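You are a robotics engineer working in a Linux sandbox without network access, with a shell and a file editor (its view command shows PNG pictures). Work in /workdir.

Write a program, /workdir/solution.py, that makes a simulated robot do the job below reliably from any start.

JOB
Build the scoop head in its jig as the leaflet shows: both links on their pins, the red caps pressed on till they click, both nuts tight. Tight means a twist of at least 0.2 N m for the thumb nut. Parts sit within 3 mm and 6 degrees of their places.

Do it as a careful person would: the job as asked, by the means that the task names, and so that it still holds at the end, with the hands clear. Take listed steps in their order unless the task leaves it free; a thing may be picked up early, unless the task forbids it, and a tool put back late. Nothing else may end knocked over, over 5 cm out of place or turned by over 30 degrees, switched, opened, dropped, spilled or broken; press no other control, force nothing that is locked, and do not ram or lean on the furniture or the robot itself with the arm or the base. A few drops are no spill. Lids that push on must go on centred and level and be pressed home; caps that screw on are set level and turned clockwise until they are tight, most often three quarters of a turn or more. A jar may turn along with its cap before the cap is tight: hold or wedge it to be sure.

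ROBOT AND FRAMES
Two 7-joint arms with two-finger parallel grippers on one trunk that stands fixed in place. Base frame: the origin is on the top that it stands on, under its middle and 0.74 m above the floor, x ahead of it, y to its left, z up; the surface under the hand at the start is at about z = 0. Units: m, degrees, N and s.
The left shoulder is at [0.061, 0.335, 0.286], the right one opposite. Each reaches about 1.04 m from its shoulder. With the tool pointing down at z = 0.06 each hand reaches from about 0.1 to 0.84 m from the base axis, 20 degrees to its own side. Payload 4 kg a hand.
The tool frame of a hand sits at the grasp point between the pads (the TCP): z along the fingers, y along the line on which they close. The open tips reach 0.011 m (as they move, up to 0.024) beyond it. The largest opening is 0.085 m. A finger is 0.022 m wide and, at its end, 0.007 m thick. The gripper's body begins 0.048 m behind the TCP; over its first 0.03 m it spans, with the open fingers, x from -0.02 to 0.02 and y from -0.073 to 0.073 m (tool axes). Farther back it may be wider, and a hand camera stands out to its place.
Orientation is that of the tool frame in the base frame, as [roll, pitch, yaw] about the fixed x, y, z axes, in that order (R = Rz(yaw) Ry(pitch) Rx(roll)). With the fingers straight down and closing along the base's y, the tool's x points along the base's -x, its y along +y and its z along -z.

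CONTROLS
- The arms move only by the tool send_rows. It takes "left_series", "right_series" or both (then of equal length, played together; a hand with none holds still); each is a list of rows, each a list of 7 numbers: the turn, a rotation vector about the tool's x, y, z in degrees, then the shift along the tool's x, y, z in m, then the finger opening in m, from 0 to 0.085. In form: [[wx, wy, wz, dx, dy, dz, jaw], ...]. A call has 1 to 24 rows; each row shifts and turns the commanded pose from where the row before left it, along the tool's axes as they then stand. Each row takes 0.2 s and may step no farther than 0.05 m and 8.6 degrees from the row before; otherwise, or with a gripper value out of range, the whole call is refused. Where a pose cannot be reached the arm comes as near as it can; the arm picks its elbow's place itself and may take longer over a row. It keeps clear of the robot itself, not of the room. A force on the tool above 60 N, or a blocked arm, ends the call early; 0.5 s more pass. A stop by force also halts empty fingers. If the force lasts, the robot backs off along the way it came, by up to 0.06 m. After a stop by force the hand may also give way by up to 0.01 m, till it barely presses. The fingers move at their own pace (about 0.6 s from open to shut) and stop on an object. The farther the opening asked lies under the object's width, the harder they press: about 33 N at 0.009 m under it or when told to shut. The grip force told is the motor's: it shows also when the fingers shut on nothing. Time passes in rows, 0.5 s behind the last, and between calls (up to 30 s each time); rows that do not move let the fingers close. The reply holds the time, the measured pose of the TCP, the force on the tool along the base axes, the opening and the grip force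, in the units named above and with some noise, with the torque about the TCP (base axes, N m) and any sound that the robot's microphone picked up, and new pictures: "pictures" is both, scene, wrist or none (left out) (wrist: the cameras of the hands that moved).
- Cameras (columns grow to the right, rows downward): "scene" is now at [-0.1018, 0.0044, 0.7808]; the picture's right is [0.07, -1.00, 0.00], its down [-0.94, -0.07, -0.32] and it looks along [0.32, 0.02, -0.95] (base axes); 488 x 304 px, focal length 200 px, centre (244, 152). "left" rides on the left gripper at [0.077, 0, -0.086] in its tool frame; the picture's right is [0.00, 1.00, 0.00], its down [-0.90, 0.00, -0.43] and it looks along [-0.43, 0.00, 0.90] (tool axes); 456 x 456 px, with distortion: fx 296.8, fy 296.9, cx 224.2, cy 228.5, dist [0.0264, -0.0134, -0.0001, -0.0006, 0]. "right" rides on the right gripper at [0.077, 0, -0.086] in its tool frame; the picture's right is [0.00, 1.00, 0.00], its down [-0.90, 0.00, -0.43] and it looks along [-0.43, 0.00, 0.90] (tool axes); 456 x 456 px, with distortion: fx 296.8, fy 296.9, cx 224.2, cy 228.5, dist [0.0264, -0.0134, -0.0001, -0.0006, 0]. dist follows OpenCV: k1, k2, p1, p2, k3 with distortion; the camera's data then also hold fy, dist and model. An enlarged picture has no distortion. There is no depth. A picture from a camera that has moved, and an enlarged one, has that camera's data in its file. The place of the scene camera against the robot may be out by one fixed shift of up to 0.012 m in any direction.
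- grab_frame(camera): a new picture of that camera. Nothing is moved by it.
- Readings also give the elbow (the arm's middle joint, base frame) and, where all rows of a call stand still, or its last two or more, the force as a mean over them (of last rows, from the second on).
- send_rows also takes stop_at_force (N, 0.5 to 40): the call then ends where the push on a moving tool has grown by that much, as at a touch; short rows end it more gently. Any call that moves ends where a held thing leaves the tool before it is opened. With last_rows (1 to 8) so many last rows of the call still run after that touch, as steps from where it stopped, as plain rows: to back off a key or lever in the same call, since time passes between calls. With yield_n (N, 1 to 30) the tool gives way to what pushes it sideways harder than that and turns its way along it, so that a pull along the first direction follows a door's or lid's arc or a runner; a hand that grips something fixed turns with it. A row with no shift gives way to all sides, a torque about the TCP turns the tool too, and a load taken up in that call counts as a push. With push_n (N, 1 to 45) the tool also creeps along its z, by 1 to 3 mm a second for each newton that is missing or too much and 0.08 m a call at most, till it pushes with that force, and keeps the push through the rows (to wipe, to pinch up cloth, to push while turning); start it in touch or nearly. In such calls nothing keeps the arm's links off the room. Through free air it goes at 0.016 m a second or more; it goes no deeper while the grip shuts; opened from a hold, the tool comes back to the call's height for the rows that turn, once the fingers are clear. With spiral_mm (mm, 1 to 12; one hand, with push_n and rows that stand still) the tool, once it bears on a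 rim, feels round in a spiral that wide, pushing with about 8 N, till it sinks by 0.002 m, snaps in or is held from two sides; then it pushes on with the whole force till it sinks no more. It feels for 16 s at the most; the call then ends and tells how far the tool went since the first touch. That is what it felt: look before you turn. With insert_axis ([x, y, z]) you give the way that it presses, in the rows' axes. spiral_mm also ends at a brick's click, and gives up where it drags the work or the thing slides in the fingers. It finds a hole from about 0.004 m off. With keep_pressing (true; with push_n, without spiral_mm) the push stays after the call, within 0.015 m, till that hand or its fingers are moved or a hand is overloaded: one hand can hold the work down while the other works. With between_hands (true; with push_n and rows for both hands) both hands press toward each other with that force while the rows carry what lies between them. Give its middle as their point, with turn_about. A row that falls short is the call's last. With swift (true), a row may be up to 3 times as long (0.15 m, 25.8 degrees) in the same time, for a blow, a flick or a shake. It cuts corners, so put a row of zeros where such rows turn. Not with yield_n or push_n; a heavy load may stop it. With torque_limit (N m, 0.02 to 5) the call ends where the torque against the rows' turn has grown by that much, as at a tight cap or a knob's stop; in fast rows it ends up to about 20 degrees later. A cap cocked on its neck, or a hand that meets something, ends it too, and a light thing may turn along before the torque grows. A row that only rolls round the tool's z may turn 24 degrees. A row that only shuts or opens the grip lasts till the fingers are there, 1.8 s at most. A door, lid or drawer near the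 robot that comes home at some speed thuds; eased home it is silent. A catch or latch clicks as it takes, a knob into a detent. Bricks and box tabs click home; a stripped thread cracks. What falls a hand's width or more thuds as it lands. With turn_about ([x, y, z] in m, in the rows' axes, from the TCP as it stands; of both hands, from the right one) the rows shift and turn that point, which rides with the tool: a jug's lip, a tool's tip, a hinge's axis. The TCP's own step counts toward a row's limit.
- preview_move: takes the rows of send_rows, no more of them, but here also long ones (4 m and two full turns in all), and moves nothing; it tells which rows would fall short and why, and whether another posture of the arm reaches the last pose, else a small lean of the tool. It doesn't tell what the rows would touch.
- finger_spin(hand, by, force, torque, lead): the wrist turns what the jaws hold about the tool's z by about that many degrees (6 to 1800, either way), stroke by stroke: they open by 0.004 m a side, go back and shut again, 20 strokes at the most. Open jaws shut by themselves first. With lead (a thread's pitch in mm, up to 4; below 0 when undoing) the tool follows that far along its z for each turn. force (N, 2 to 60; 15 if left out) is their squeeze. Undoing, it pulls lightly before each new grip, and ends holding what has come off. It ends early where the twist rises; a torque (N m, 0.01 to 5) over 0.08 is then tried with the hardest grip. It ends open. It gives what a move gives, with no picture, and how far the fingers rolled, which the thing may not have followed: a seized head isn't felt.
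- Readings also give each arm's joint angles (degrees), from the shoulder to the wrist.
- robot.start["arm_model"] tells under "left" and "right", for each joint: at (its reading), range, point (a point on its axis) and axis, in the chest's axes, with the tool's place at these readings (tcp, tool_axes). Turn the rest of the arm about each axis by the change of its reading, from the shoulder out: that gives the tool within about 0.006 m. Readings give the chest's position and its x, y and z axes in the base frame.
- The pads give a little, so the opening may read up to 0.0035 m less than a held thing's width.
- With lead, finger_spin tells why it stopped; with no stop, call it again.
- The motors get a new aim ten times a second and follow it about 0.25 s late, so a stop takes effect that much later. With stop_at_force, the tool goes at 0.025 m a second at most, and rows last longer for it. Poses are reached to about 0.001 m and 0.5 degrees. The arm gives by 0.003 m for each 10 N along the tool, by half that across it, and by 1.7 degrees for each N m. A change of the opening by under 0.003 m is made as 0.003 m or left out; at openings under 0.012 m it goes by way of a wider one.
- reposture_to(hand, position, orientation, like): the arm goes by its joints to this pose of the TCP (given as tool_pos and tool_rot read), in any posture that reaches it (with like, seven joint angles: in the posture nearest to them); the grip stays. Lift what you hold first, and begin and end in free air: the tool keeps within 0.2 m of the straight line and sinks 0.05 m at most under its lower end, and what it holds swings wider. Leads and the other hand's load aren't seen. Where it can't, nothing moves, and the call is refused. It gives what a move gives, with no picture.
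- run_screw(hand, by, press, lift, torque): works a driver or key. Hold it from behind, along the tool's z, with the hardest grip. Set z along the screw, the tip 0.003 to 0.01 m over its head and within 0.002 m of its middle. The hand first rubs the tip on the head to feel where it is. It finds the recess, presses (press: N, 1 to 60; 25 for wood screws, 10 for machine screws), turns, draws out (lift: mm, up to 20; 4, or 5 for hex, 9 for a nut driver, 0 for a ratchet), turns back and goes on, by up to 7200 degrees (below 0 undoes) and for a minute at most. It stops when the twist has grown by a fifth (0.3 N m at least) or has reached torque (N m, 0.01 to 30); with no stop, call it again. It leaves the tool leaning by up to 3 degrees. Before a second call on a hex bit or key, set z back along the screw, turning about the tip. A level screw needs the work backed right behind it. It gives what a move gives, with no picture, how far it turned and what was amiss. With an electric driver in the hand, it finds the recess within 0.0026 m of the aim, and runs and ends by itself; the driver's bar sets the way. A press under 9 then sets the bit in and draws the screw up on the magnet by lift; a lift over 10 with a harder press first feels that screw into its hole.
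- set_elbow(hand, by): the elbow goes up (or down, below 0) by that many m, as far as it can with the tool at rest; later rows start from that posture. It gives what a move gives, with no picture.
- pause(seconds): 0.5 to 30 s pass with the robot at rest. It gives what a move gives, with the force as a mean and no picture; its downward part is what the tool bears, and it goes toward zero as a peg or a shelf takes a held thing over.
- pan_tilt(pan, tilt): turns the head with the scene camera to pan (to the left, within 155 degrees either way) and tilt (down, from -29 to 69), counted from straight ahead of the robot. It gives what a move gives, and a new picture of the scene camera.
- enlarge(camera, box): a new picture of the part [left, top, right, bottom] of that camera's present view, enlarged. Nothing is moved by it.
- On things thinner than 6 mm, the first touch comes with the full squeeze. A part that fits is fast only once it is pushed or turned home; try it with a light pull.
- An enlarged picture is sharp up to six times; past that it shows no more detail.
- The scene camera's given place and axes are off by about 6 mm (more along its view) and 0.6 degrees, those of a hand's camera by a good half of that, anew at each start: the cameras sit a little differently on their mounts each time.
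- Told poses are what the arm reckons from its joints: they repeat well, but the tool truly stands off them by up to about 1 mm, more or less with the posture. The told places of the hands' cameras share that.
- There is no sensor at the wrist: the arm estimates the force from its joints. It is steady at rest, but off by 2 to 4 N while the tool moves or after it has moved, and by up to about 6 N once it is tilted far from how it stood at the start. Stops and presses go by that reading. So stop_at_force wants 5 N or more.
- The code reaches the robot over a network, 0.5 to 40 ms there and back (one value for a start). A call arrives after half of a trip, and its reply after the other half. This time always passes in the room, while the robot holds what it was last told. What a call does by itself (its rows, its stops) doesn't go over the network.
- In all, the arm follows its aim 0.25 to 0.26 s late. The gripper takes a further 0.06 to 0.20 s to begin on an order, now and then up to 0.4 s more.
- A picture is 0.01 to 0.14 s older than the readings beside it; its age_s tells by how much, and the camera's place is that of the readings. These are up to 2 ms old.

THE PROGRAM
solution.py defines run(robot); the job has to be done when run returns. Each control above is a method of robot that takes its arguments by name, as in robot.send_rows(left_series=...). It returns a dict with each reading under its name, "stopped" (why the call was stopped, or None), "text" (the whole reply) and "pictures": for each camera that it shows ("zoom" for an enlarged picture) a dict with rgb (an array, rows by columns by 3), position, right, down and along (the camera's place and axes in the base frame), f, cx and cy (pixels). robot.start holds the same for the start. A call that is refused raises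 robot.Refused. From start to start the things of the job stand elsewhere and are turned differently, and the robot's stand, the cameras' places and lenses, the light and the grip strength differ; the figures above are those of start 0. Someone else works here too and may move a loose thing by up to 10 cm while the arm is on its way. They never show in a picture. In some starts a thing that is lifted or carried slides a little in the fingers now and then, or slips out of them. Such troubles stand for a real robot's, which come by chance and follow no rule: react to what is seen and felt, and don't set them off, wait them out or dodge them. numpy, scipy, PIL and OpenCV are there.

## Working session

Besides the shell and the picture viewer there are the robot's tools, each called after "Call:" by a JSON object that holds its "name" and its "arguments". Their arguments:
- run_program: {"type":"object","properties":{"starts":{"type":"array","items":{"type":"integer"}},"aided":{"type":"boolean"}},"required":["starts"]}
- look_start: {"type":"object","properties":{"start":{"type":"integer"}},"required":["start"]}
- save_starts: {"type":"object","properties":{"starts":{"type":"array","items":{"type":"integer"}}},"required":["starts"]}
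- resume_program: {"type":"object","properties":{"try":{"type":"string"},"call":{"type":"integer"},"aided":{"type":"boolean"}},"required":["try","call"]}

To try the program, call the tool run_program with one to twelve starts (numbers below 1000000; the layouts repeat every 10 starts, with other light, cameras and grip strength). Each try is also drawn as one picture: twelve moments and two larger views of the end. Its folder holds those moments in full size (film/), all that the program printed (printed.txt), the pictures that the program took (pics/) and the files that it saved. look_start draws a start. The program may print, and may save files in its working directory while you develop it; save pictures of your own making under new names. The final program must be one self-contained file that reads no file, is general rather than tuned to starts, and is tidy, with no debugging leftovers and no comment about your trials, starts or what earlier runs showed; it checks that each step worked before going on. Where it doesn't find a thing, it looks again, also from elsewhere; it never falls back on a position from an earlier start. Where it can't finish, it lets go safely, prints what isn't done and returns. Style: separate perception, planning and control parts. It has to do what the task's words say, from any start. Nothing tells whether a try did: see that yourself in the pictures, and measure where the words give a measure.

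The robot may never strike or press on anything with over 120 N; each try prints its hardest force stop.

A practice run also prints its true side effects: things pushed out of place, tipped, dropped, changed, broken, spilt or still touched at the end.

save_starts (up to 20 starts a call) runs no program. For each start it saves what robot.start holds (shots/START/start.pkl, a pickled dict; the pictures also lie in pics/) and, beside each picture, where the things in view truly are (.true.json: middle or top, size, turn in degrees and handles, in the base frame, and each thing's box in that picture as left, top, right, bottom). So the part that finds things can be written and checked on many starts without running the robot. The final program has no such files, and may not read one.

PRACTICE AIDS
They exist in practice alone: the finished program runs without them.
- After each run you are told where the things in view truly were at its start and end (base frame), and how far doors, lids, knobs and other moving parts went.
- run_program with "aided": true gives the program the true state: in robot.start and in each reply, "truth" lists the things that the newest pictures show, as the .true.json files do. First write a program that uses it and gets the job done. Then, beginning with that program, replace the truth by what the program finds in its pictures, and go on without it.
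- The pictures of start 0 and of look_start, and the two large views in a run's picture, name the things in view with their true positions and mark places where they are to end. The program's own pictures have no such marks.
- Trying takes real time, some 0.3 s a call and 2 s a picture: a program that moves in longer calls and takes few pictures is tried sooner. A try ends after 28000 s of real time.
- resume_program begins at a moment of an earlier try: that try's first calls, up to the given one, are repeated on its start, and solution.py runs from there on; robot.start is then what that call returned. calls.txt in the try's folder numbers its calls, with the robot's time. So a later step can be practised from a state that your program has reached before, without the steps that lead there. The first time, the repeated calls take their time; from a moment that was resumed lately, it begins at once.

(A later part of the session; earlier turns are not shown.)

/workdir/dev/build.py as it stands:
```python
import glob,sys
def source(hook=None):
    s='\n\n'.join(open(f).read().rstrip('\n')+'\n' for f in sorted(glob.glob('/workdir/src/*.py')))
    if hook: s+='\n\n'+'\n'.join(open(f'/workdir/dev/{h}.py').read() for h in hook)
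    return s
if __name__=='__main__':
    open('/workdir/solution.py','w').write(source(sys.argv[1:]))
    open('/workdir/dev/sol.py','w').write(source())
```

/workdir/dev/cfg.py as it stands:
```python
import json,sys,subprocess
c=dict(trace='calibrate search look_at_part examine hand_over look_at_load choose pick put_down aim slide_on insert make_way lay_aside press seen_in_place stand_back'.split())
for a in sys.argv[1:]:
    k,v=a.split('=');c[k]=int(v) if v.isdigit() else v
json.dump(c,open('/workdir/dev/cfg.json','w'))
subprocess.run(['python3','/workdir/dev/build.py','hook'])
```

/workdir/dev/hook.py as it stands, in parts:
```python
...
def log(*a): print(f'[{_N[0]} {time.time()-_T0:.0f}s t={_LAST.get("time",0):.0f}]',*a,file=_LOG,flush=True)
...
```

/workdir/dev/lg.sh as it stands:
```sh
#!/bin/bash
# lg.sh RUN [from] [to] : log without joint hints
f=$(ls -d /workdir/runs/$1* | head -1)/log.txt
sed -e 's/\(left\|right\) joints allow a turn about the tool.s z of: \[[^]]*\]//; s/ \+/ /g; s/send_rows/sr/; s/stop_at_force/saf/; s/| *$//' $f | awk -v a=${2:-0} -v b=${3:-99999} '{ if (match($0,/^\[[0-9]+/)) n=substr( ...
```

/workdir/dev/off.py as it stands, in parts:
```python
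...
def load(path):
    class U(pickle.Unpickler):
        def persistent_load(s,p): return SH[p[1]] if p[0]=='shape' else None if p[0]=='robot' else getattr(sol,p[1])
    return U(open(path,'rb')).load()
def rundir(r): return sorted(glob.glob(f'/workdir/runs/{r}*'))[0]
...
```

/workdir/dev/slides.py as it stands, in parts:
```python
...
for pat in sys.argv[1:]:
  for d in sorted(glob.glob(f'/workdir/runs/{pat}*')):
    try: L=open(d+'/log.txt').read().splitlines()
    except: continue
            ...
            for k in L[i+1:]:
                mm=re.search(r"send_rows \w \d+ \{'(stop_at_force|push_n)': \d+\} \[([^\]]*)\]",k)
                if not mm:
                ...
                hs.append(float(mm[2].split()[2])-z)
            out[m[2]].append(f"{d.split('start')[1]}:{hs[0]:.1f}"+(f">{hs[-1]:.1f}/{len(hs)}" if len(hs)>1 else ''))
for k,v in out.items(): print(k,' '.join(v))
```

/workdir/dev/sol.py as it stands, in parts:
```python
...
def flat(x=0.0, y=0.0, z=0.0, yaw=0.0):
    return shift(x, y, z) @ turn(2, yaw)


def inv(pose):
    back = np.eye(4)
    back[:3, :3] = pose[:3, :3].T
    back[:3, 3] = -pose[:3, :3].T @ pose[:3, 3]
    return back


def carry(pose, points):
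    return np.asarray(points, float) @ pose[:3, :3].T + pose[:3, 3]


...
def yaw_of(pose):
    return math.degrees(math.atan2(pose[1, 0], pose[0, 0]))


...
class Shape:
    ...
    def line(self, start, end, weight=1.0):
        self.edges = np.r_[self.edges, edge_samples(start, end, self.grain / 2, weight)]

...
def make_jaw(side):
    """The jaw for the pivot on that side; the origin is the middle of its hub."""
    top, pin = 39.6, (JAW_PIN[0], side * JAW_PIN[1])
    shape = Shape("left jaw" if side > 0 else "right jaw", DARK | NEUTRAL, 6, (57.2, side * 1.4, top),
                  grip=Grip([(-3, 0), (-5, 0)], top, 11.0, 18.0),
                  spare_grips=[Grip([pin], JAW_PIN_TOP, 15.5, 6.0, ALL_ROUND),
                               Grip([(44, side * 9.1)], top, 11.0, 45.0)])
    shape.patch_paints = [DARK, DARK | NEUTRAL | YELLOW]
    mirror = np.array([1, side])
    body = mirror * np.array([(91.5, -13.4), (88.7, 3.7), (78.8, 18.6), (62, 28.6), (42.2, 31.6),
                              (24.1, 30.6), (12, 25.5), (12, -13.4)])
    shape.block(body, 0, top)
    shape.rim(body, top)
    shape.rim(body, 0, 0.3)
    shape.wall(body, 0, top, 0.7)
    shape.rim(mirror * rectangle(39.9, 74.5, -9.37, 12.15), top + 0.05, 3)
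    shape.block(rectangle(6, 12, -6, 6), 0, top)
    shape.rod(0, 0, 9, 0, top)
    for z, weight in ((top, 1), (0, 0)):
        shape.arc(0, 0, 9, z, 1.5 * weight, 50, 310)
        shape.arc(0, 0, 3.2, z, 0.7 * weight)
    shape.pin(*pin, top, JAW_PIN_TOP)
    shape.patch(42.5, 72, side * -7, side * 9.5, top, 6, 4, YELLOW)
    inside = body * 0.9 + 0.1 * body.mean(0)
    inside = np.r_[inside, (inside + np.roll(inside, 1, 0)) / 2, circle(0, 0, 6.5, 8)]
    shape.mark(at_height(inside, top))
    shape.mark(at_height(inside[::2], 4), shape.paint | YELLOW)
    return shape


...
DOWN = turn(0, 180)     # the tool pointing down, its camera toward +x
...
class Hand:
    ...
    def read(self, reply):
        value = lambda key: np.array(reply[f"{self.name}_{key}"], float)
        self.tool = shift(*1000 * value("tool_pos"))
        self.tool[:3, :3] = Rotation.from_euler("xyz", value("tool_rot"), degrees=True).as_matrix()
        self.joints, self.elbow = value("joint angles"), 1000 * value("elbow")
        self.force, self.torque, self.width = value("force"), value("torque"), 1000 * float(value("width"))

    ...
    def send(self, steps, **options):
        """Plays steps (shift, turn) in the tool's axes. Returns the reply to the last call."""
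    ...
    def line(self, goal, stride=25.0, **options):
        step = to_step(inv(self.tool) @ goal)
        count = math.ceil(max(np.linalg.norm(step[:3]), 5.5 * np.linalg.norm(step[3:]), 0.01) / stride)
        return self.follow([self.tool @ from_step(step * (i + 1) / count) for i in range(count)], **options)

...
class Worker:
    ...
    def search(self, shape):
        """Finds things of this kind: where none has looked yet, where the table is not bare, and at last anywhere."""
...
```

```bash
cd /workdir; cat > dev/links.py <<'E'
import re,sys,glob,collections
from off import *
for pat in sys.argv[1:]:
  for d in sorted(glob.glob(f'/workdir/runs/{pat}*')):
    try: L=open(d+'/log.txt').read().splitlines()
    except: continue
    P={}
    for i,l in enumerate(L):
        m=re.search(r'fit(_held)? (jig|left jaw|right jaw|slider|link) \[.*?\] \(([-\d.]+),([-\d.]+),([-\d.]+) yaw ([-\d.]+).*sup ([\d.]+)',l)
        if m: P[m[2]]=flat(*map(float,m.groups()[2:6]));P[m[2]+'s']=m[7]
        m=re.search(r'\] slide_on (left|right) ((left|right) link|cover) \(([-\d.]+),([-\d.]+),([-\d.]+)',l)
        if m:
            z=float(m[6]);hs=[]
            for k in L[i+1:]:
                mm=re.search(r"send_rows \w \d+ \{'(stop_at_force|push_n)': \d+\} \[([^\]]*)\]",k)
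                if not mm:
                    if 'TRUE' in k: continue
                    break
                hs.append(float(mm[2].split()[2])-z)
            J=inv(P['jig']);S=J@P['slider'];o=[]
            for nm,s in(('left jaw',1),('right jaw',-1)):
                A=J@P[nm];o.append(f"{yaw_of(A):5.1f} d {math.dist(carry(A,(21,s*22,0))[:2],carry(S,(0,s*12,0))[:2])-70.25:5.2f}")
            print(d[-11:].replace('start',''),m[1][0],f'{m[2]:10s} S {S[0,3]:.1f} {S[1,3]:4.1f} {yaw_of(S):4.1f} ({P["sliders"]}) L {o[0]} R {o[1]}',f"{hs[0]:.1f}"+(f">{hs[-1]:.1f}/{len(hs)}" if len(hs)>1 else ''))
E
cd dev; python3 links.py 025 028 029 | sort -s -k3,3
```

```text
025_40 r cover      S -45.6 -0.1 -0.3 (0.82) L   0.2 d -0.20 R  -0.0 d  0.10 -0.6
025_41 l cover      S -44.0 -0.3 -0.2 (0.98) L   0.9 d -1.01 R   1.1 d -0.74 -0.9
025_43 r cover      S -44.5  0.4  0.5 (0.96) L   0.9 d -0.27 R  -0.1 d -0.25 -0.6
025_44 l cover      S -45.4  0.1  0.1 (0.77) L  -0.1 d  0.87 R  -2.0 d  0.02 -1.5
025_45 l cover      S -44.9 -0.8 -0.1 (0.72) L   0.2 d  0.04 R  -1.0 d -0.53 -1.7
025_46 r cover      S -45.5  2.3  0.4 (0.9) L   1.8 d -0.66 R  -1.1 d  0.05 -0.9
025_48 l cover      S -44.4 -0.0 -0.3 (0.92) L   0.1 d -0.81 R   0.3 d -0.60 -1.0
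025_49 r cover      S -44.0 -1.6  0.3 (0.95) L   1.6 d -0.79 R  -0.8 d -1.10 -0.6
028_40 r cover      S -44.3 -0.7 -0.4 (0.93) L   1.1 d -0.42 R   0.1 d -0.52 -1.1
028_43 r cover      S -44.6 -0.6 -0.3 (0.97) L   1.0 d -0.80 R   1.0 d -0.49 -0.4
028_47 r cover      S -43.6 -0.4 -0.0 (0.97) L  -0.6 d -0.45 R  -1.1 d -0.70 -1.4
029_50 r cover      S -44.7  0.1 -0.0 (0.94) L   0.5 d -0.44 R   0.8 d -0.19 25.0>-0.5/3
029_51 l cover      S -44.0  0.8  0.6 (0.98) L   0.6 d -1.11 R  -0.0 d -0.37 -1.6
029_52 l cover      S -45.5 -0.3  0.4 (0.95) L   2.8 d -0.87 R   0.3 d  0.40 -0.7
029_53 r cover      S -45.4  1.7  1.4 (0.78) L   0.1 d  0.14 R  -0.1 d  0.44 -0.5
029_54 l cover      S -44.9 -0.2  0.8 (0.77) L   2.6 d -0.45 R   0.2 d  0.04 -0.4
029_56 r cover      S -44.6 -0.4  0.2 (0.95) L   0.4 d -0.17 R   0.2 d -0.58 -0.7
029_57 l cover      S -45.1 -0.8 -0.7 (0.9) L  -0.5 d  0.43 R  -0.4 d -0.04 -0.9
029_58 l cover      S -44.3 -0.6  0.4 (1.0) L   0.0 d -0.39 R  -0.6 d -1.08 -0.7
029_59 r cover      S -45.2 -0.2  0.1 (0.82) L   2.9 d -0.64 R   2.0 d  0.86 -1.0
025_40 l left link  S -44.0  0.8 -0.1 (0.95) L   0.3 d -1.26 R  -0.6 d -0.38 8.3>0.4/5
025_41 r left link  S -43.8 -0.6  0.0 (0.83) L   1.2 d -1.27 R   0.7 d -1.19 0.1
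025_42 r left link  S -43.6 -0.2  0.0 (0.95) L   1.0 d -1.57 R  -0.3 d -1.27 1.3
025_43 r left link  S -44.3 -1.3  0.4 (0.87) L   0.4 d -0.30 R  -1.3 d -1.23 1.1
025_44 r left link  S -43.6  0.4 -0.0 (0.95) L   0.2 d -1.60 R   0.3 d -0.83 8.5>0.4/10
025_45 l left link  S -43.8 -1.0 -0.0 (0.79) L  -0.2 d -0.88 R  -2.4 d -2.12 0.1
025_46 r left link  S -44.1  1.1  0.2 (0.89) L   0.3 d -1.34 R  -1.3 d -0.59 8.3>0.5/3
025_48 r left link  S -44.0  0.6 -0.2 (0.94) L   0.4 d -1.39 R   0.1 d -0.68 1.6
025_49 l left link  S -43.6 -0.3  0.5 (0.98) L  -0.3 d -0.81 R  -1.6 d -1.65 0.3
028_40 l left link  S -43.3 -0.3 -0.1 (0.92) L   0.7 d -1.73 R  -1.7 d -1.83 1.4
028_43 r left link  S -43.9 -0.3 -0.1 (0.94) L   0.5 d -1.03 R   0.7 d -0.87 0.7
028_47 r left link  S -43.3  0.4  0.2 (0.94) L   0.3 d -1.41 R  -0.2 d -0.98 0.7
029_50 l left link  S -43.7 -0.1  0.0 (0.95) L   0.2 d -1.31 R   0.2 d -1.40 0.7
029_51 r left link  S -43.9  0.3 -0.2 (0.92) L  -1.2 d -1.11 R  -1.5 d -0.93 0.4
029_52 l left link  S -43.8  1.1  0.0 (0.94) L   0.8 d -1.65 R   0.0 d -0.49 9.1>0.8/7
029_53 r left link  S -43.6  0.7  0.0 (0.93) L   0.2 d -1.24 R  -1.2 d -0.73 1.3
029_54 r left link  S -43.7 -0.6  0.1 (0.87) L   0.2 d -0.98 R  -0.5 d -1.20 8.8>0.6/7
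029_56 r left link  S -43.1 -0.5 -0.1 (0.9) L   0.8 d -1.42 R   0.8 d -1.68 0.7
029_57 r left link  S -43.9 -1.2 -0.1 (0.91) L   0.5 d -0.39 R  -0.5 d -0.93 1.8
029_58 r left link  S -44.1 -1.1  0.1 (0.92) L   0.2 d -0.60 R  -0.4 d -1.19 0.8
029_59 l left link  S -43.7 -0.7  0.2 (0.91) L   0.5 d -0.86 R   0.6 d -1.47 0.6
025_40 r right link S -45.4 -0.4 -0.4 (0.94) L   0.9 d  0.22 R  -0.2 d  0.72 1.1
025_41 l right link S -43.8 -0.3  0.0 (0.74) L   1.2 d -1.01 R   1.2 d -0.83 0.6
025_42 l right link S -44.7 -0.7 -0.1 (0.97) L   0.7 d  0.05 R  -0.3 d -0.16 1.4
025_43 r right link S -43.9 -0.8  0.5 (0.97) L   1.1 d -0.51 R  -0.9 d -1.11 1.5
025_44 l right link S -43.8 -0.1 -0.4 (0.86) L  -1.9 d -0.76 R  -1.5 d -1.14 8.5>1.9/12
025_45 l right link S -44.4 -0.7  0.3 (0.87) L   1.3 d -1.02 R  -1.0 d -1.37 0.4
025_46 r right link S -45.2  1.5  0.7 (0.87) L   2.2 d -0.56 R  -0.5 d  0.70 0.9
025_48 l right link S -44.5  0.2 -0.5 (0.96) L   0.8 d -0.53 R   0.6 d -0.09 1.7
025_49 r right link S -44.2 -0.3  0.5 (0.97) L   0.4 d -0.25 R  -1.2 d -0.97 1.4
028_40 r right link S -43.7 -0.4  0.0 (0.97) L   0.4 d -0.82 R  -1.5 d -1.46 8.8>0.4/17
028_43 l right link S -44.5 -0.4 -0.2 (0.87) L   1.3 d -0.57 R   2.2 d -0.11 0.9
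028_47 l right link S -44.1 -0.1  0.0 (0.97) L   0.7 d -0.37 R   0.2 d -0.25 1.1
029_50 r right link S -44.0 -0.1 -0.0 (0.95) L   0.4 d -0.75 R   0.5 d -0.99 1.3
029_51 l right link S -44.8  0.9  0.6 (0.94) L   1.5 d -0.88 R  -0.3 d  0.15 0.7
029_52 r right link S -45.0 -0.0  0.1 (0.77) L   3.1 d -0.81 R   0.1 d  0.18 0.6
029_53 r right link S -43.7  0.9  0.1 (0.97) L  -0.1 d -0.84 R  -1.2 d -0.53 0.9
029_54 l right link S -46.1 -0.0  0.6 (0.94) L   2.8 d  0.17 R   0.7 d  1.30 0.7
029_56 r right link S -44.0 -0.4  0.0 (0.95) L   1.3 d -0.64 R   0.4 d -1.03 1.5
029_57 l right link S -43.9 -1.3 -0.5 (0.85) L  -0.1 d -0.41 R   0.1 d -0.97 0.4
029_58 l right link S -44.0 -1.2  0.1 (0.99) L   0.7 d -0.63 R   1.5 d -0.82 0.9
029_59 r right link S -43.6 -0.4  0.2 (0.96) L   0.5 d -0.70 R   2.2 d -1.04 14.9>3.0/21
029_59 r right link S -44.3 -0.1  0.0 (0.68) L   2.6 d -0.78 R   3.7 d  0.09 10.7>10.3/20
029_59 r right link S -45.1 -0.4  0.0 (0.54) L   3.2 d -0.08 R   4.0 d  0.95 10.1>9.9/20
029_59 r right link S -45.0 -0.4  0.2 (0.54) L   3.1 d -0.15 R   3.9 d  0.82 9.0>8.7/20
029_59 r right link S -45.1 -0.3  0.1 (0.53) L   3.1 d -0.17 R   4.0 d  0.90 8.7>8.9/20
029_59 r right link S -45.2 -0.1  0.1 (0.6) L   3.1 d -0.25 R   3.6 d  0.97 9.0>9.1/20
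029_59 r right link S -45.1 -0.1  0.0 (0.57) L   3.2 d -0.38 R   3.5 d  0.97 9.5>9.4/20
029_59 r right link S -45.1 -0.2 -0.3 (0.6) L   3.3 d -0.55 R   3.9 d  1.14 9.5>9.2/20
029_59 r right link S -45.2 -0.2 -0.5 (0.66) L   3.3 d -0.50 R   3.9 d  1.25 9.0>1.1/21
```

```bash
cd /workdir; python3 - <<'E'
import cv2,numpy as np
ims=[cv2.imread(f'runs/029_start59/ov/{n}.png') for n in ['0302_right_jaw','0409_right_jaw','0409_slider','0409_link']]
cv2.imwrite('pics/a.png',np.vstack([np.hstack(ims[:2]),np.hstack(ims[2:])]))
E
W=200 dev/lg.sh 029_start59 411 433 | cut -c1-120;  W=200 dev/lg.sh 029_start59 574 646 | cut -c1-130
```

```text
[411 646s t=499] . sr r 4 [206.5 95.8 106.6] [179.9 0.3 72.2] w 11.7 F [ 2.3 -2. 0.3] 
[411 646s t=499] slide_on right right link (207.0,95.9,86.4 yaw 72.0 lean 179.8)
[412 650s t=501] . sr r 8 {'saf': 8} [206.5 96.6 95.4] [179.9 0.2 72.2] w 11.7 F [ 1.7 -3.1 0.6] | stopped in row 7 (rig
[413 653s t=502] . sr r 2 {'push_n': 6} [206.9 96.7 95.2] [-180. -0.1 72.2] w 11.7 F [-1.3 -4.3 5.7] 
[414 656s t=503] . sr r 2 {'push_n': 6} [206.9 96.8 95.1] [179.8 -0.3 72.2] w 11.7 F [ 1.1 -3.8 5.2] 
[415 658s t=504] . sr r 2 {'push_n': 6} [206.6 97.1 95. ] [179.7 -0.3 72. ] w 11.7 F [ 3. -5.2 7.3] 
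[416 661s t=505] . sr r 2 {'push_n': 6} [206.6 96.8 95.1] [179.9 -0.3 72. ] w 11.7 F [ 1.1 -2.4 4.7] 
[417 663s t=506] . sr r 2 {'push_n': 6} [206.9 97.3 95.3] [-180. 0. 71.7] w 11.7 F [ 0.8 -5.1 6.4] 
[418 665s t=506] . sr r 2 {'push_n': 6} [207.6 97.1 95.1] [-179.9 -0.1 71.8] w 11.7 F [-1.4 -3.3 5.7] 
[419 667s t=507] . sr r 2 {'push_n': 6} [207.5 96.1 95.1] [-179.9 -0.3 71.7] w 11.7 F [ 0. -1. 4.4] 
[420 670s t=508] . sr r 2 {'push_n': 6} [206.9 95.8 95.1] [179.9 -0.5 71.6] w 11.7 F [ 2.7 -1.4 6.2] 
[421 672s t=509] . sr r 2 {'push_n': 6} [206.2 96.7 95.3] [179.8 -0.2 71.5] w 11.7 F [ 3. -5. 8.] 
[422 674s t=510] . sr r 2 {'push_n': 6} [205.8 97.8 95.3] [179.9 0. 71.6] w 11.7 F [ 2.7 -5. 6.1] 
[423 676s t=511] . sr r 2 {'push_n': 6} [206.3 98.2 95.3] [-179.9 0. 71.8] w 11.7 F [-0.8 -3.9 5.8] 
[424 678s t=512] . sr r 2 {'push_n': 6} [207.6 97.4 95.1] [-179.7 0. 71.7] w 11.7 F [-3.7 -2.1 5.4] 
[425 680s t=513] . sr r 2 {'push_n': 6} [207.7 96.2 94.9] [-179.8 -0.3 71.6] w 11.7 F [-1.4 1.5 3.4] 
[426 682s t=514] . sr r 2 {'push_n': 6} [207.4 95.7 94.9] [-179.9 -0.5 71.5] w 11.7 F [0.4 3. 4.2] 
[427 684s t=515] . sr r 2 {'push_n': 6} [206.3 95.4 94.9] [179.8 -0.7 71.5] w 11.7 F [4.4 1.1 6.2] 
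[428 686s t=516] . sr r 2 {'push_n': 6} [205.4 96.7 95.1] [179.8 -0.3 71.5] w 11.7 F [ 3.3 -3.7 6.3] 
[429 688s t=516] . sr r 2 {'push_n': 6} [204.8 97.8 95. ] [179.8 -0.1 71.6] w 11.7 F [ 1.2 -5.1 7.1] 
[430 690s t=518] . sr r 2 {'push_n': 6} [205.3 99.4 95.1] [180. 0.1 71.7] w 11.7 F [-0.7 -4.5 6.1] 
[431 693s t=518] . sr r 2 {'push_n': 6} [206.7 98.2 95.1] [-179.8 0.1 71.7] w 11.7 F [-3.5 -3.1 5.4] 
[432 695s t=519] . sr r 2 [207.9 97.5 96.4] [-179.7 0.3 71.6] w 11.7 F [-1.4 -1.9 -2.8] 
[433 697s t=520] . sr r 3 [208.2 98.4 139.2] [-179.8 0.1 71.7] w 11.7 F [ 0.8 -1.6 -2.2] 
[433 697s t=520] aim right right link 
[574 937s t=659] . sr r 1 [206.5 95.5 107.6] [179.9 0.8 72.1] w 11.7 F [-0.1 -0.8 1.7] 
[574 937s t=659] slide_on right right link (206.8,95.3,86.8 yaw 72.1 lean 179.3)
[575 940s t=660] . sr r 8 {'saf': 8} [206.4 96.3 95.8] [179.9 0.5 72.1] w 11.7 F [-1.3 -0.2 2.9] | stopped in row 7 (right hand): 
[576 942s t=661] . sr r 2 {'push_n': 6} [206.9 96.4 95.6] [180. 0.3 72.2] w 11.7 F [-3.8 0. 5.7] 
[577 945s t=662] . sr r 2 {'push_n': 6} [206.9 96.4 95.5] [-180. 0.2 72.1] w 11.7 F [-3. 0.3 5.8] 
[578 947s t=663] . sr r 2 {'push_n': 6} [206.2 96.8 95.9] [179.8 0.6 71.9] w 11.7 F [ 0. -0.5 5.8] 
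[579 949s t=664] . sr r 2 {'push_n': 6} [206.8 96.3 95.9] [180. 0.5 72.1] w 11.7 F [-1.8 0.9 5.3] 
[580 951s t=665] . sr r 2 {'push_n': 6} [206.8 97.2 95.7] [179.9 0.6 71.9] w 11.7 F [-2. -3.1 8. ] 
[581 953s t=666] . sr r 2 {'push_n': 6} [207.3 96.9 95.7] [-179.8 0.7 71.9] w 11.7 F [-5.5 -0.7 5.9] 
[582 955s t=667] . sr r 2 {'push_n': 6} [207.6 96.2 95.7] [-179.9 0.5 71.9] w 11.7 F [-3.6 2.1 4.7] 
[583 957s t=668] . sr r 2 {'push_n': 6} [206.4 95.2 95.7] [179.9 0.5 71.9] w 11.7 F [-0.3 0.9 5.6] 
[584 959s t=669] . sr r 2 {'push_n': 6} [205.5 96.1 95.8] [179.8 0.6 71.8] w 11.7 F [ 0.6 -1. 5.6] 
[585 961s t=670] . sr r 2 {'push_n': 6} [205.5 98. 95.6] [179.9 0.6 71.9] w 11.7 F [-1.4 -3.1 7.1] 
[586 964s t=670] . sr r 2 {'push_n': 6} [205.8 98.2 95.7] [-179.9 0.7 72.1] w 11.7 F [-5.2 -3. 7.7] 
[587 966s t=671] . sr r 2 {'push_n': 6} [207.3 96.9 95.7] [-179.7 0.8 71.9] w 11.7 F [-6.4 -0.2 5.3] 
[588 968s t=672] . sr r 2 {'push_n': 6} [207.7 95.8 95.8] [-179.7 0.5 71.8] w 11.7 F [-5. 3.2 4. ] 
[589 970s t=673] . sr r 2 {'push_n': 6} [207.2 95.3 95.7] [-180. 0.2 71.8] w 11.7 F [-1.1 2.8 5.6] 
[590 972s t=674] . sr r 2 {'push_n': 6} [206. 95. 95.5] [179.8 0.3 71.8] w 11.7 F [1.1 0.8 6.4] 
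[591 974s t=675] . sr r 2 {'push_n': 6} [204.7 96.3 95.8] [179.8 0.4 71.8] w 11.7 F [ 1.6 -0.8 6.1] 
[592 976s t=676] . sr r 2 {'push_n': 6} [204.8 98.7 95.7] [179.9 0.6 71.9] w 11.7 F [-0.6 -2.9 7.4] 
[593 978s t=677] . sr r 2 {'push_n': 6} [205.2 99.1 95.9] [-179.9 0.9 72. ] w 11.7 F [-4. -4. 6.1] 
[594 981s t=678] . sr r 2 {'push_n': 6} [207.5 97.1 94.2] [-179.9 1.2 71.9] w 11.7 F [-4. -2.4 1.5] 
[595 985s t=679] . sr r 4 {'saf': 12} [207.4 96.8 87.9] [180. 1. 71.9] w 11.7 F [-1.1 -1.8 3.6] | stopped in row 4 (right hand): t
[596 986s t=680] . sr r 1 [208.9 98.4 87.7] [180. 1. 71.9] w 17.7 F [ 0. -0.7 1.9] 
[597 987s t=682] . sr r 4 [209.3 98.2 104. ] [180. 1. 71.9] w 17.7 F [ 0.8 0.7 -0.9] 
[598 988s t=682] . sr r 2 [209.2 98. 136.5] [-180. 0.7 71.9] w 17.7 F [ 1.3 1.9 -1.5] 
[598 988s t=682] seen_in_place right right link
[599 989s t=683] . sr r 2 [192.9 45.7 139.5] [-180. 0.6 71.9] w 17.7 F [ 2.1 0.2 -0.3] 
[600 990s t=683] fit jig [600] (226.6,74.3,0.5 yaw -89.9 lean 0.1) d [ 0.01 -0.51 0.18 0. -0. 0.02] sup 0.93
[600 990s t=683] fit left jaw [600] (240.2,74.0,22.0 yaw -86.6 lean 0.1) d [-0.05 0.01 -0.01 -0. -0. -0.08] sup 0.93
[600 990s t=683] fit right jaw [600] (212.9,74.1,22.4 yaw -86.9 lean 0.1) d [-0.11 0.03 -0.06 -0. -0. -0.91] sup 0.94
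[600 990s t=683] fit slider [600] (226.5,119.7,52.5 yaw -90.0 lean 0.1) d [-0.19 0.19 0.01 -0. -0. 0.41] sup 0.93
[600 990s t=683] fit link [600] (203.8,86.3,62.5 yaw -108.8 lean 0.2) d [-1.36 0.2 1.02 -0.01 -0.05 -0.96] sup 0.99
[600 990s t=683] seen_in_place -> True 1.8s
[600 990s t=683] === STEP left cap
[600 990s t=683] search jig
[600 990s t=683] search cap
[600 990s t=683] choose (20.1,36.7,70.0 yaw 0.0 lean 0.0)
[600 990s t=683] choose -> left cap at (323.1,334.6,-0.5 yaw -0.0 lean 0.1) grasp (323.2,334.6,26.9 yaw -30.0 lean 179.9) open 26.
[600 990s t=683] calibrate left
[600 990s t=683] look_at_part left 
[601 993s t=686] . sr l 9 [307.3 342.5 136.3] [179.9 0.5 -30.3] w 19.2 F [-1.4 -1.2 -1.4] 
[602 994s t=686] update 0.1 s board 233,-298,-1; cover 330,-65,0; cap 323,335,-2; board 248,519,1
[603 995s t=686] fit_loose cap [603] (324.6,335.3,-0.1 yaw 0.0 lean 0.0) d [ 1.84 0.37 1.45 -0.08 -0.07 0. ] sup 1.0
[603 995s t=686] choose (20.1,36.7,70.0 yaw 0.0 lean 0.0) left
[603 995s t=686] choose -> left cap at (324.6,335.3,-0.1 yaw 0.0 lean 0.0) grasp (324.6,335.3,27.3 yaw -30.0 lean 180.0) open 26.0
[603 995s t=686] pick left 
[604 997s t=688] . sr l 1 [325.4 335.5 136.8] [179.9 -0.3 -30. ] w 26.5 F [-2.6 -1.8 -0.9] 
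[605 998s t=690] . sr l 5 [324.8 335.7 49.4] [-179.8 0.2 -30. ] w 26.5 F [-1.1 -1.7 -1.1] 
[606 999s t=690] fit_loose cap [606] (325.4,335.4,0.5 yaw -0.0 lean 0.0) d [ 0.8 0.16 0.59 0. 0. -0. ] sup 0.99
[606 999s t=690] fit_loose cap [606, 603] (324.6,335.6,-0.9 yaw 0.0 lean 0.0) d [-0.84 0.14 -1.32 -0. -0. 0. ] sup 0.79
[607 1000s t=691] . sr l 1 [324.4 336. 46.9] [179.9 -0.1 -30. ] w 26.5 F [-1.6 -2.3 -1.6] 
[608 1001s t=691] . sr l 1 [324.4 336. 48. ] [179.9 -0.1 -30. ] w 26.5 F [-2. -2.1 -1.4] 
[609 1002s t=693] . sr l 5 {'saf': 8} [324.2 335.9 27.3] [179.8 -0.1 -30. ] w 26.5 F [-1. -2.4 -0.4] 
[610 1003s t=694] . sr l 1 [324.2 335.9 27.3] [179.8 -0.1 -30. ] w 13.5 F [-0.9 -2.7 -0.5] 
[611 1005s t=695] . sr l 2 [324.4 335.9 34.6] [179.8 -0.1 -30. ] w 13.5 F [-1.3 -2.3 -1.9] 
[612 1009s t=697] . sr l 8 [324.3 335.6 141. ] [179.9 -0.1 -30. ] w 13.5 F [-0.3 -1.2 -2.2] 
[612 1009s t=697] insert left left cap 
[612 1009s t=697] aim left left cap 
[612 1009s t=697] make_way right 
[613 1013s t=700] . sr r 8 [ 428.7 -177.8 246.7] [-179.9 0.4 22.9] w 17.7 F [ 0.8 -0.5 -0.5] 
[614 1016s t=702] . sr r 7 [ 434.9 -467. 340.7] [-179.8 -0.1 -20.2] w 17.7 F [ 2.6 -0.8 1.3] 
[614 1016s t=702] make_way -> True 7.4s
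[615 1020s t=704] . sr l 10 [263.9 54.3 139.1] [-179.8 0.1 -89.5] w 13.5 F [-1.4 -0.7 -1.3] 
[616 1021s t=704] look_at_load left
[617 1022s t=704] fit_held cap [617] (263.8,54.3,111.5 yaw -89.4 lean 0.1) d [-0.48 -0.17 0.52 -0.03 -0.03 -0. ] sup 0.86
[617 1022s t=704] fit jig [616, 617] (226.4,74.3,0.8 yaw -89.7 lean 0.1) d [ 0.07 -0.2 0.28 -0.01 0. 0.22] sup 0.95
[617 1022s t=704] fit left jaw [616, 617] (240.1,74.4,22.5 yaw -86.8 lean 0.2) d [-0.33 0.11 0.15 -0. -0.03 -0.45] sup 0.79
[617 1022s t=704] fit right jaw [616, 617] (212.7,74.1,22.7 yaw -86.9 lean 0.2) d [-0.08 0. 0.01 0. -0.01 -0.19] sup 0.65
[617 1022s t=704] fit slider [616, 617] (226.1,119.6,52.8 yaw -89.8 lean 0.1) d [0. 0. 0. 0. 0. 0.] sup 0.0
[618 1023s t=705] . sr l 1 [264.5 55.6 139.9] [-179.9 0. -89.9] w 13.5 F [-1.3 -1. -2.1] 
[619 1025s t=706] . sr l 3 [262.5 55. 110. ] [180. 0. -89.9] w 13.5 F [-0.5 -1.5 -0.5] 
[620 1026s t=707] . sr l 1 [263.4 54.6 110.1] [-179.9 0. -89.9] w 13.5 F [-0.4 -1.3 -0.6] 
[620 1026s t=707] slide_on left left cap (263.4,54.8,98.4 yaw -89.7 lean 179.9)
[621 1029s t=708] . sr l 5 {'saf': 8} [264. 54.6 106.6] [180. 0. -89.9] w 13.5 F [-1. -1.3 0.2] | stopped in row 4 (left hand): th
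[622 1031s t=709] . sr l 2 {'push_n': 6} [264.6 54.4 106.5] [180. 0. -90.] w 13.5 F [-3. 0.1 9.3] 
[623 1033s t=710] . sr l 2 {'push_n': 6} [264.4 54.3 106.6] [179.7 -0.1 -89.9] w 13.5 F [-1. -0.4 4.2] 
[624 1036s t=712] . sr l 2 {'push_n': 6} [263.4 54.3 106.5] [179.9 -0.1 -89.8] w 13.5 F [ 0.1 -0.1 6.5] 
[625 1039s t=712] . sr l 2 {'push_n': 6} [263.8 53.5 106.5] [179.8 -0.1 -89.8] w 13.5 F [-1.4 0.5 6.7] 
[626 1041s t=713] . sr l 2 {'push_n': 6} [264.6 54.4 106.5] [179.9 -0.4 -89.9] w 13.5 F [-1.5 -2.9 5.4] 
[627 1043s t=714] . sr l 2 {'push_n': 6} [265.6 54.2 106.6] [179.7 -0.3 -89.9] w 13.5 F [-3.2 -1.5 6.4] 
[628 1045s t=715] . sr l 2 {'push_n': 6} [265.6 53.3 106.6] [179.7 -0.1 -89.8] w 13.5 F [-1.7 1.3 6.7] 
[629 1047s t=716] . sr l 2 {'push_n': 6} [264.1 52.4 106.5] [-180. -0.2 -89.8] w 13.5 F [1.7 0.2 3.9] 
[630 1050s t=717] . sr l 2 {'push_n': 6} [263. 52.5 106.4] [-179.9 -0.5 -89.8] w 13.5 F [ 2.1 -2.2 5. ] 
[631 1053s t=718] . sr l 2 {'push_n': 6} [263.4 54.2 106.8] [180. -0.6 -89.9] w 13.5 F [ 0. -3.5 4.8] 
[632 1055s t=719] . sr l 2 {'push_n': 6} [265.1 55.2 106.5] [179.8 -0.4 -89.9] w 13.5 F [-2.3 -2.8 5.7] 
[633 1057s t=720] . sr l 2 {'push_n': 6} [266.4 54.6 106.7] [179.6 -0.2 -89.9] w 13.5 F [-2.9 -1. 6.3] 
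[634 1059s t=721] . sr l 2 {'push_n': 6} [266.6 52.6 106.4] [179.7 -0.1 -89.8] w 13.5 F [-2.5 0.9 6.3] 
[635 1062s t=722] . sr l 2 {'push_n': 6} [265.4 51. 106.5] [-180. -0.2 -89.8] w 13.5 F [ 0.2 -0.7 3.6] 
[636 1064s t=722] . sr l 2 {'push_n': 6} [263.6 50.8 106.5] [-179.9 -0.4 -89.8] w 13.5 F [ 2.1 -1.7 5.1] 
[637 1067s t=723] . sr l 2 {'push_n': 6} [262.3 52.1 106.5] [-179.9 -0.5 -89.8] w 13.5 F [ 0.7 -4. 4.3] 
[638 1070s t=724] . sr l 2 {'push_n': 6} [262.4 54.6 106.5] [-179.9 -0.6 -89.9] w 13.5 F [-1.7 -4.5 4.4] 
[639 1073s t=725] . sr l 2 {'push_n': 6} [264. 57.2 102.6] [179.8 -0.3 -89.8] w 13.5 F [-2. -4.5 -1.2] 
[640 1076s t=726] . sr l 3 {'saf': 12} [263.8 56.9 98.4] [179.9 -0.4 -89.8] w 13.5 F [-2.2 -3.2 5.8] 
[641 1079s t=728] . sr l 4 {'saf': 12} [264.1 56.6 97.7] [179.8 -0.6 -89.9] w 13.5 F [-4. -3.7 15.4] | heard: snap
[642 1081s t=729] . sr l 1 [263.8 56.7 97.6] [179.8 -0.6 -89.9] w 19.5 F [-0.6 -2.1 -1.1] 
[643 1083s t=730] . sr l 4 [264.2 57.7 107.3] [179.7 -0.2 -89.9] w 19.5 F [-1.5 -1.8 -3.2] 
[644 1084s t=731] . sr l 2 [263.7 58.4 135.7] [179.7 -0.2 -89.9] w 19.5 F [-0.6 -0.6 -2.2] 
[644 1084s t=731] seen_in_place left left cap
[645 1085s t=732] . sr l 1 [262.6 86.7 150.3] [179.7 -0.3 -89.9] w 19.5 F [-0.8 -1.6 -0.9] 
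[646 1086s t=732] fit jig [646] (226.3,76.2,0.5 yaw -89.7 lean 0.1) d [-1.99 -0.13 -0.21 0. 0.01 0.03] sup 0.94
[646 1086s t=732] fit left jaw [646] (239.9,76.4,22.3 yaw -86.9 lean 0.2) d [-0.09 0.01 -0. -0. -0.01 -0.12] sup 0.83
[646 1086s t=732] fit right jaw [646] (212.6,76.2,22.4 yaw -87.4 lean 0.2) d [-0.1 0.01 -0.02 0. -0.01 -0.51] sup 0.75
[646 1086s t=732] fit slider [646] (226.2,120.9,52.6 yaw -89.5 lean 0.1) d [ 0.65 0.21 -0.01 -0. 0. 0.24] sup 0.94
[646 1086s t=732] fit cap [646] (263.1,56.9,70.0 yaw -89.6 lean 0.1) d [-0.15 -0.06 0.43 0.03 0.04 0.01] sup 0.92
[646 1086s t=732] seen_in_place -> True 1.9s
[646 1086s t=732] === STEP right cap
[646 1086s t=732] search jig
[646 1086s t=732] search cap
```

View /workdir/pics/a.png

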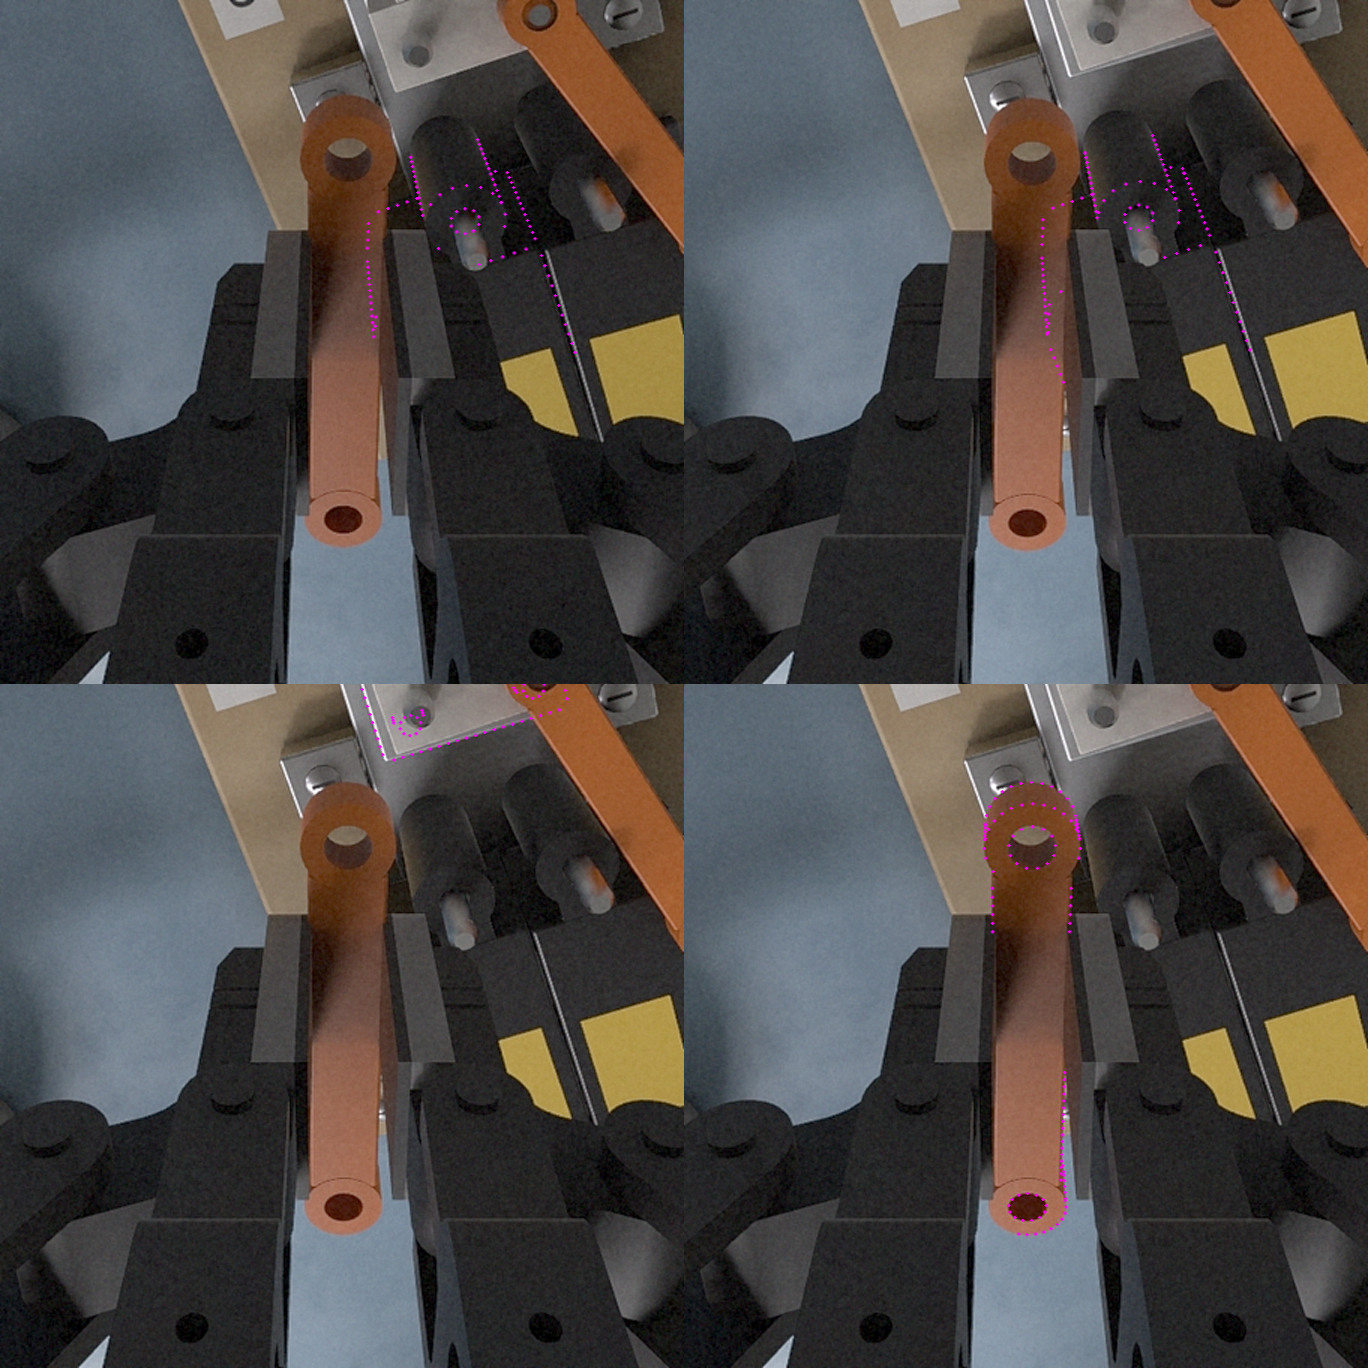

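```bash
cd /workdir; ls runs/029_start59; ls runs/029_start59/pics | head; ls runs/029_start59/pics | wc -l; f=$(ls runs/029_start59/pics/*.json | tail -1); cat $f; sed -n 612,622p runs/029_start59/calls.txt | cut -c1-200; cat runs/029_start59/*.json | head -c 1500
```

```text
calls.txt
film
film.png
log.txt
ov
pics
printed.txt
solution.py
st
000_left.json
000_left.png
000_right.json
000_right.png
000_scene.json
000_scene.png
001_zoom.json
001_zoom.png
002_zoom.json
002_zoom.png
302
{"position": [0.2649, 0.1748, 0.2494], "right": [-0.4259, -0.9047, -0.0096], "down": [-0.8117, 0.3773, 0.4458], "along": [-0.3997, 0.1978, -0.895], "f": 300.0, "cx": 223.8, "cy": 228.3, "age_s": 0.105}612 696.9 s send_rows
613 700.0 s send_rows
614 701.9 s send_rows
615 704.4 s send_rows
616 704.4 s enlarge
617 704.5 s enlarge
618 705.4 s send_rows
619 706.5 s send_rows
620 707.2 s send_rows
621 708.5 s send_rows
622 709.4 s send_rowscat: 'runs/029_start59/*.json': No such file or directory
```

```bash
cd /workdir; cat > dev/settle.py <<'E'
import re,sys,glob,json
from off import *
r=sys.argv[1];d=rundir(r)
calls=[l.split() for l in open(d+'/calls.txt') if l[0].isdigit()]
en=[int(c[0]) for c in calls if c[-1]=='enlarge']
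J=[json.load(open(f)) for f in sorted(glob.glob(d+'/pics/*_zoom.json'))]
print(len(en),len(J))
T={int(c[0]):float(c[1]) for c in calls}
L=open(d+'/log.txt').read()
mv={int(m[1]):(m[2],np.array(m[3].split(),float)) for m in re.finditer(r'\[(\d+) \S+ \S+\]   \. \w+ (\w) .*?\[([^\]]*)\] \[',L)}
for i,(n,j) in enumerate(zip(en,J)):
    if n>16 and n-1 in mv and n+1 in en:
        k=J[i+1];prev=max(x for x in mv if x<n-1 and mv[x][0]==mv[n-1][0]) if any(x<n-1 and mv[x][0]==mv[n-1][0] for x in mv) else n-1
        print(n,mv[n-1][0],'moved',mv[n-1][1]-mv[prev][1],'dt',round(T[n+1]-T[n],1),'age',j['age_s'],k['age_s'],'dpos',1000*(np.array(k['position'])-j['position']))
E
cd dev; python3 settle.py 029_start59
```

```text
148 148
29 r moved [-144.   -33.5  -42.2] dt 0.2 age 0.131 0.125 dpos [-0.4  1.   0.5]
45 r moved [38.8 -0.4  0.1] dt 0.0 age 0.109 0.129 dpos [0. 0. 0.]
56 r moved [113.9 136.   20.9] dt 0.2 age 0.101 0.111 dpos [-0.1 -0.4 -0.4]
67 r moved [-148.8 -151.9   -2.1] dt 0.1 age 0.123 0.12 dpos [0. 0. 0.]
99 l moved [-122.4 -151.8   -8.7] dt 0.2 age 0.104 0.122 dpos [-0.2  0.   0.4]
114 l moved [  5.6 149.1   0.4] dt 0.0 age 0.101 0.121 dpos [0.1 0.  0. ]
125 l moved [-30.3 119.8  -2.1] dt 0.2 age 0.111 0.105 dpos [0.2 0.3 0. ]
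139 l moved [114.3  -8.7  -0.2] dt 0.1 age 0.114 0.1 dpos [-0.1  0.   0. ]
150 r moved [-296.9  385.6  -97. ] dt 0.1 age 0.116 0.126 dpos [ 0.  -0.1 -0.1]
163 r moved [ -27.5 -104.8   -1.4] dt 0.0 age 0.103 0.123 dpos [0. 0. 0.]
175 l moved [ 222.7 -166.4 -123.2] dt 0.1 age 0.127 0.101 dpos [0.  0.1 0. ]
192 l moved [-206.  -254.1   -0.9] dt 0.1 age 0.123 0.12 dpos [0.1 0.  0.1]
205 l moved [ -49.3 -410.7   19. ] dt 0.1 age 0.105 0.116 dpos [-0.1  0.  -0.1]
219 l moved [-14.6 102.    0.1] dt 0.0 age 0.113 0.133 dpos [0.  0.  0.1]
228 l moved [-34.5  20.   -2.1] dt 0.1 age 0.113 0.124 dpos [ 0.2 -0.2  0.2]
239 l moved [118.7 168.8  -0.5] dt 0.0 age 0.101 0.121 dpos [0.  0.2 0. ]
251 l moved [-141.4  153.1    1.3] dt 0.2 age 0.105 0.112 dpos [0.3 0.1 0.1]
254 l moved [ 3.  10.  -1.8] dt 0.1 age 0.102 0.133 dpos [ 0.1  0.  -0.1]
257 l moved [ 46.4 -90.8  -7.5] dt 0.1 age 0.101 0.111 dpos [-0.1  0.1  0. ]
260 l moved [26.2 89.6 -0.1] dt 0.2 age 0.133 0.13 dpos [-0.2  0.   0.1]
275 l moved [0.4 0.3 1. ] dt 0.1 age 0.109 0.129 dpos [0. 0. 0.]
289 r moved [ 0.5 -0.7  0.3] dt 0.1 age 0.113 0.123 dpos [0.  0.1 0.1]
301 r moved [129.2 -32.9   0.2] dt 0.0 age 0.102 0.122 dpos [0. 0. 0.]
329 r moved [-17.2   1.6  -2.5] dt 0.0 age 0.126 0.113 dpos [0. 0. 0.]
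357 r moved [-15.4   3.2  -2.5] dt 0.1 age 0.125 0.099 dpos [-0.1  0.   0. ]
386 r moved [-0.3 -0.5 -0.1] dt 0.0 age 0.115 0.102 dpos [0. 0. 0.]
395 r moved [-1.5 36.4 -1.2] dt 0.1 age 0.116 0.107 dpos [-0.2  0.   0.1]
408 r moved [ 0.1 -0.4 -0.6] dt 0.0 age 0.128 0.115 dpos [0. 0. 0.]
435 r moved [-14.1   1.5  -2.3] dt 0.0 age 0.125 0.111 dpos [0.  0.  0.1]
462 r moved [-16.1   2.2  -1.1] dt 0.0 age 0.105 0.101 dpos [ 0.3  0.1 -0.1]
492 r moved [-0.1  0.  -0.7] dt 0.0 age 0.101 0.131 dpos [0. 0. 0.]
501 r moved [-2.5 38.8 -1.3] dt 0.1 age 0.127 0.104 dpos [-0.3 -0.1 -0.4]
514 r moved [-0.2  0.4 -0.1] dt 0.0 age 0.126 0.113 dpos [0. 0. 0.]
541 r moved [-16.2   3.4  -2.5] dt 0.0 age 0.13 0.107 dpos [-0.1  0.   0. ]
570 r moved [-15.4   2.7  -2.1] dt 0.0 age 0.128 0.105 dpos [ 0.  -0.1  0. ]
602 l moved [ -58.2 -244.8 -203.1] dt 0.1 age 0.111 0.131 dpos [0.  0.3 0.3]
616 l moved [ -60.4 -281.3   -1.9] dt 0.1 age 0.129 0.116 dpos [ 0.1  0.1 -0.1]
653 r moved [161.  284.1 -44.5] dt 0.1 age 0.129 0.127 dpos [-0.4  0.2  0. ]
666 r moved [-244.4  264.7   -1.7] dt 0.1 age 0.128 0.115 dpos [0.1 0.  0. ]
678 r moved [ 142.6 -155.6   -8.4] dt 0.1 age 0.107 0.128 dpos [-0.1  0.1  0.1]
689 r moved [-104.1  208.3   -0.8] dt 0.0 age 0.117 0.104 dpos [0. 0. 0.]
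702 r moved [ -71.  -193.1    0.1] dt 0.1 age 0.114 0.121 dpos [-0.1 -0.3 -0.2]
714 r moved [-147.5  268.6   -1.2] dt 0.1 age 0.121 0.107 dpos [ 0.1 -0.1 -0.1]
744 r moved [-32.4  59.7  -0.3] dt 0.1 age 0.099 0.123 dpos [ 0.1  0.  -0.2]
757 r moved [   0.6 -150.9    1.5] dt 0.0 age 0.105 0.102 dpos [0.1 0.2 0.1]
```

```bash
cd /workdir; cp -r src dev/src_029; cat > dev/x2.py <<'E'
import time
h=job.rig.hands[1]
base=flat(350,-100,150)@DOWN
h.line(base,40)
def shot():
    r=robot.enlarge(camera='right',box=[0,0,456,456]);p=r['pictures']['zoom']
    return cv2.cvtColor(p['rgb'],cv2.COLOR_RGB2GRAY).astype(np.float32)[:250],np.array(p['position'])*1000,p.get('age_s')
W=cv2.createHanningWindow((456,250),cv2.CV_32F)
for name,rows in [('45x4',[45]*4),('35x4',[35]*4),('20x4',[20]*4),('30x1',[30]),('45x4+0',[45]*4+[0]),('45x4+00',[45]*4+[0,0]),('10x1',[10])]:
  for s in (1,-1):
    h.send([np.array([0,-s*d,0,0,0,0.]) for d in rows])
    S=[shot()]
    for i in range(3):
        time.sleep(.1);S.append(shot())
    time.sleep(.7);F=shot()
    print(name,s,F[2],'img mm',[round(cv2.phaseCorrelate(F[0].copy(),x[0].copy(),W)[0][0]*0.87,2) for x in S],'told',[round(x[1][1]-F[1][1],1) for x in S])
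E
python3 dev/cfg.py exec=/workdir/dev/x2.py views=0
```

```text
(no output)
```

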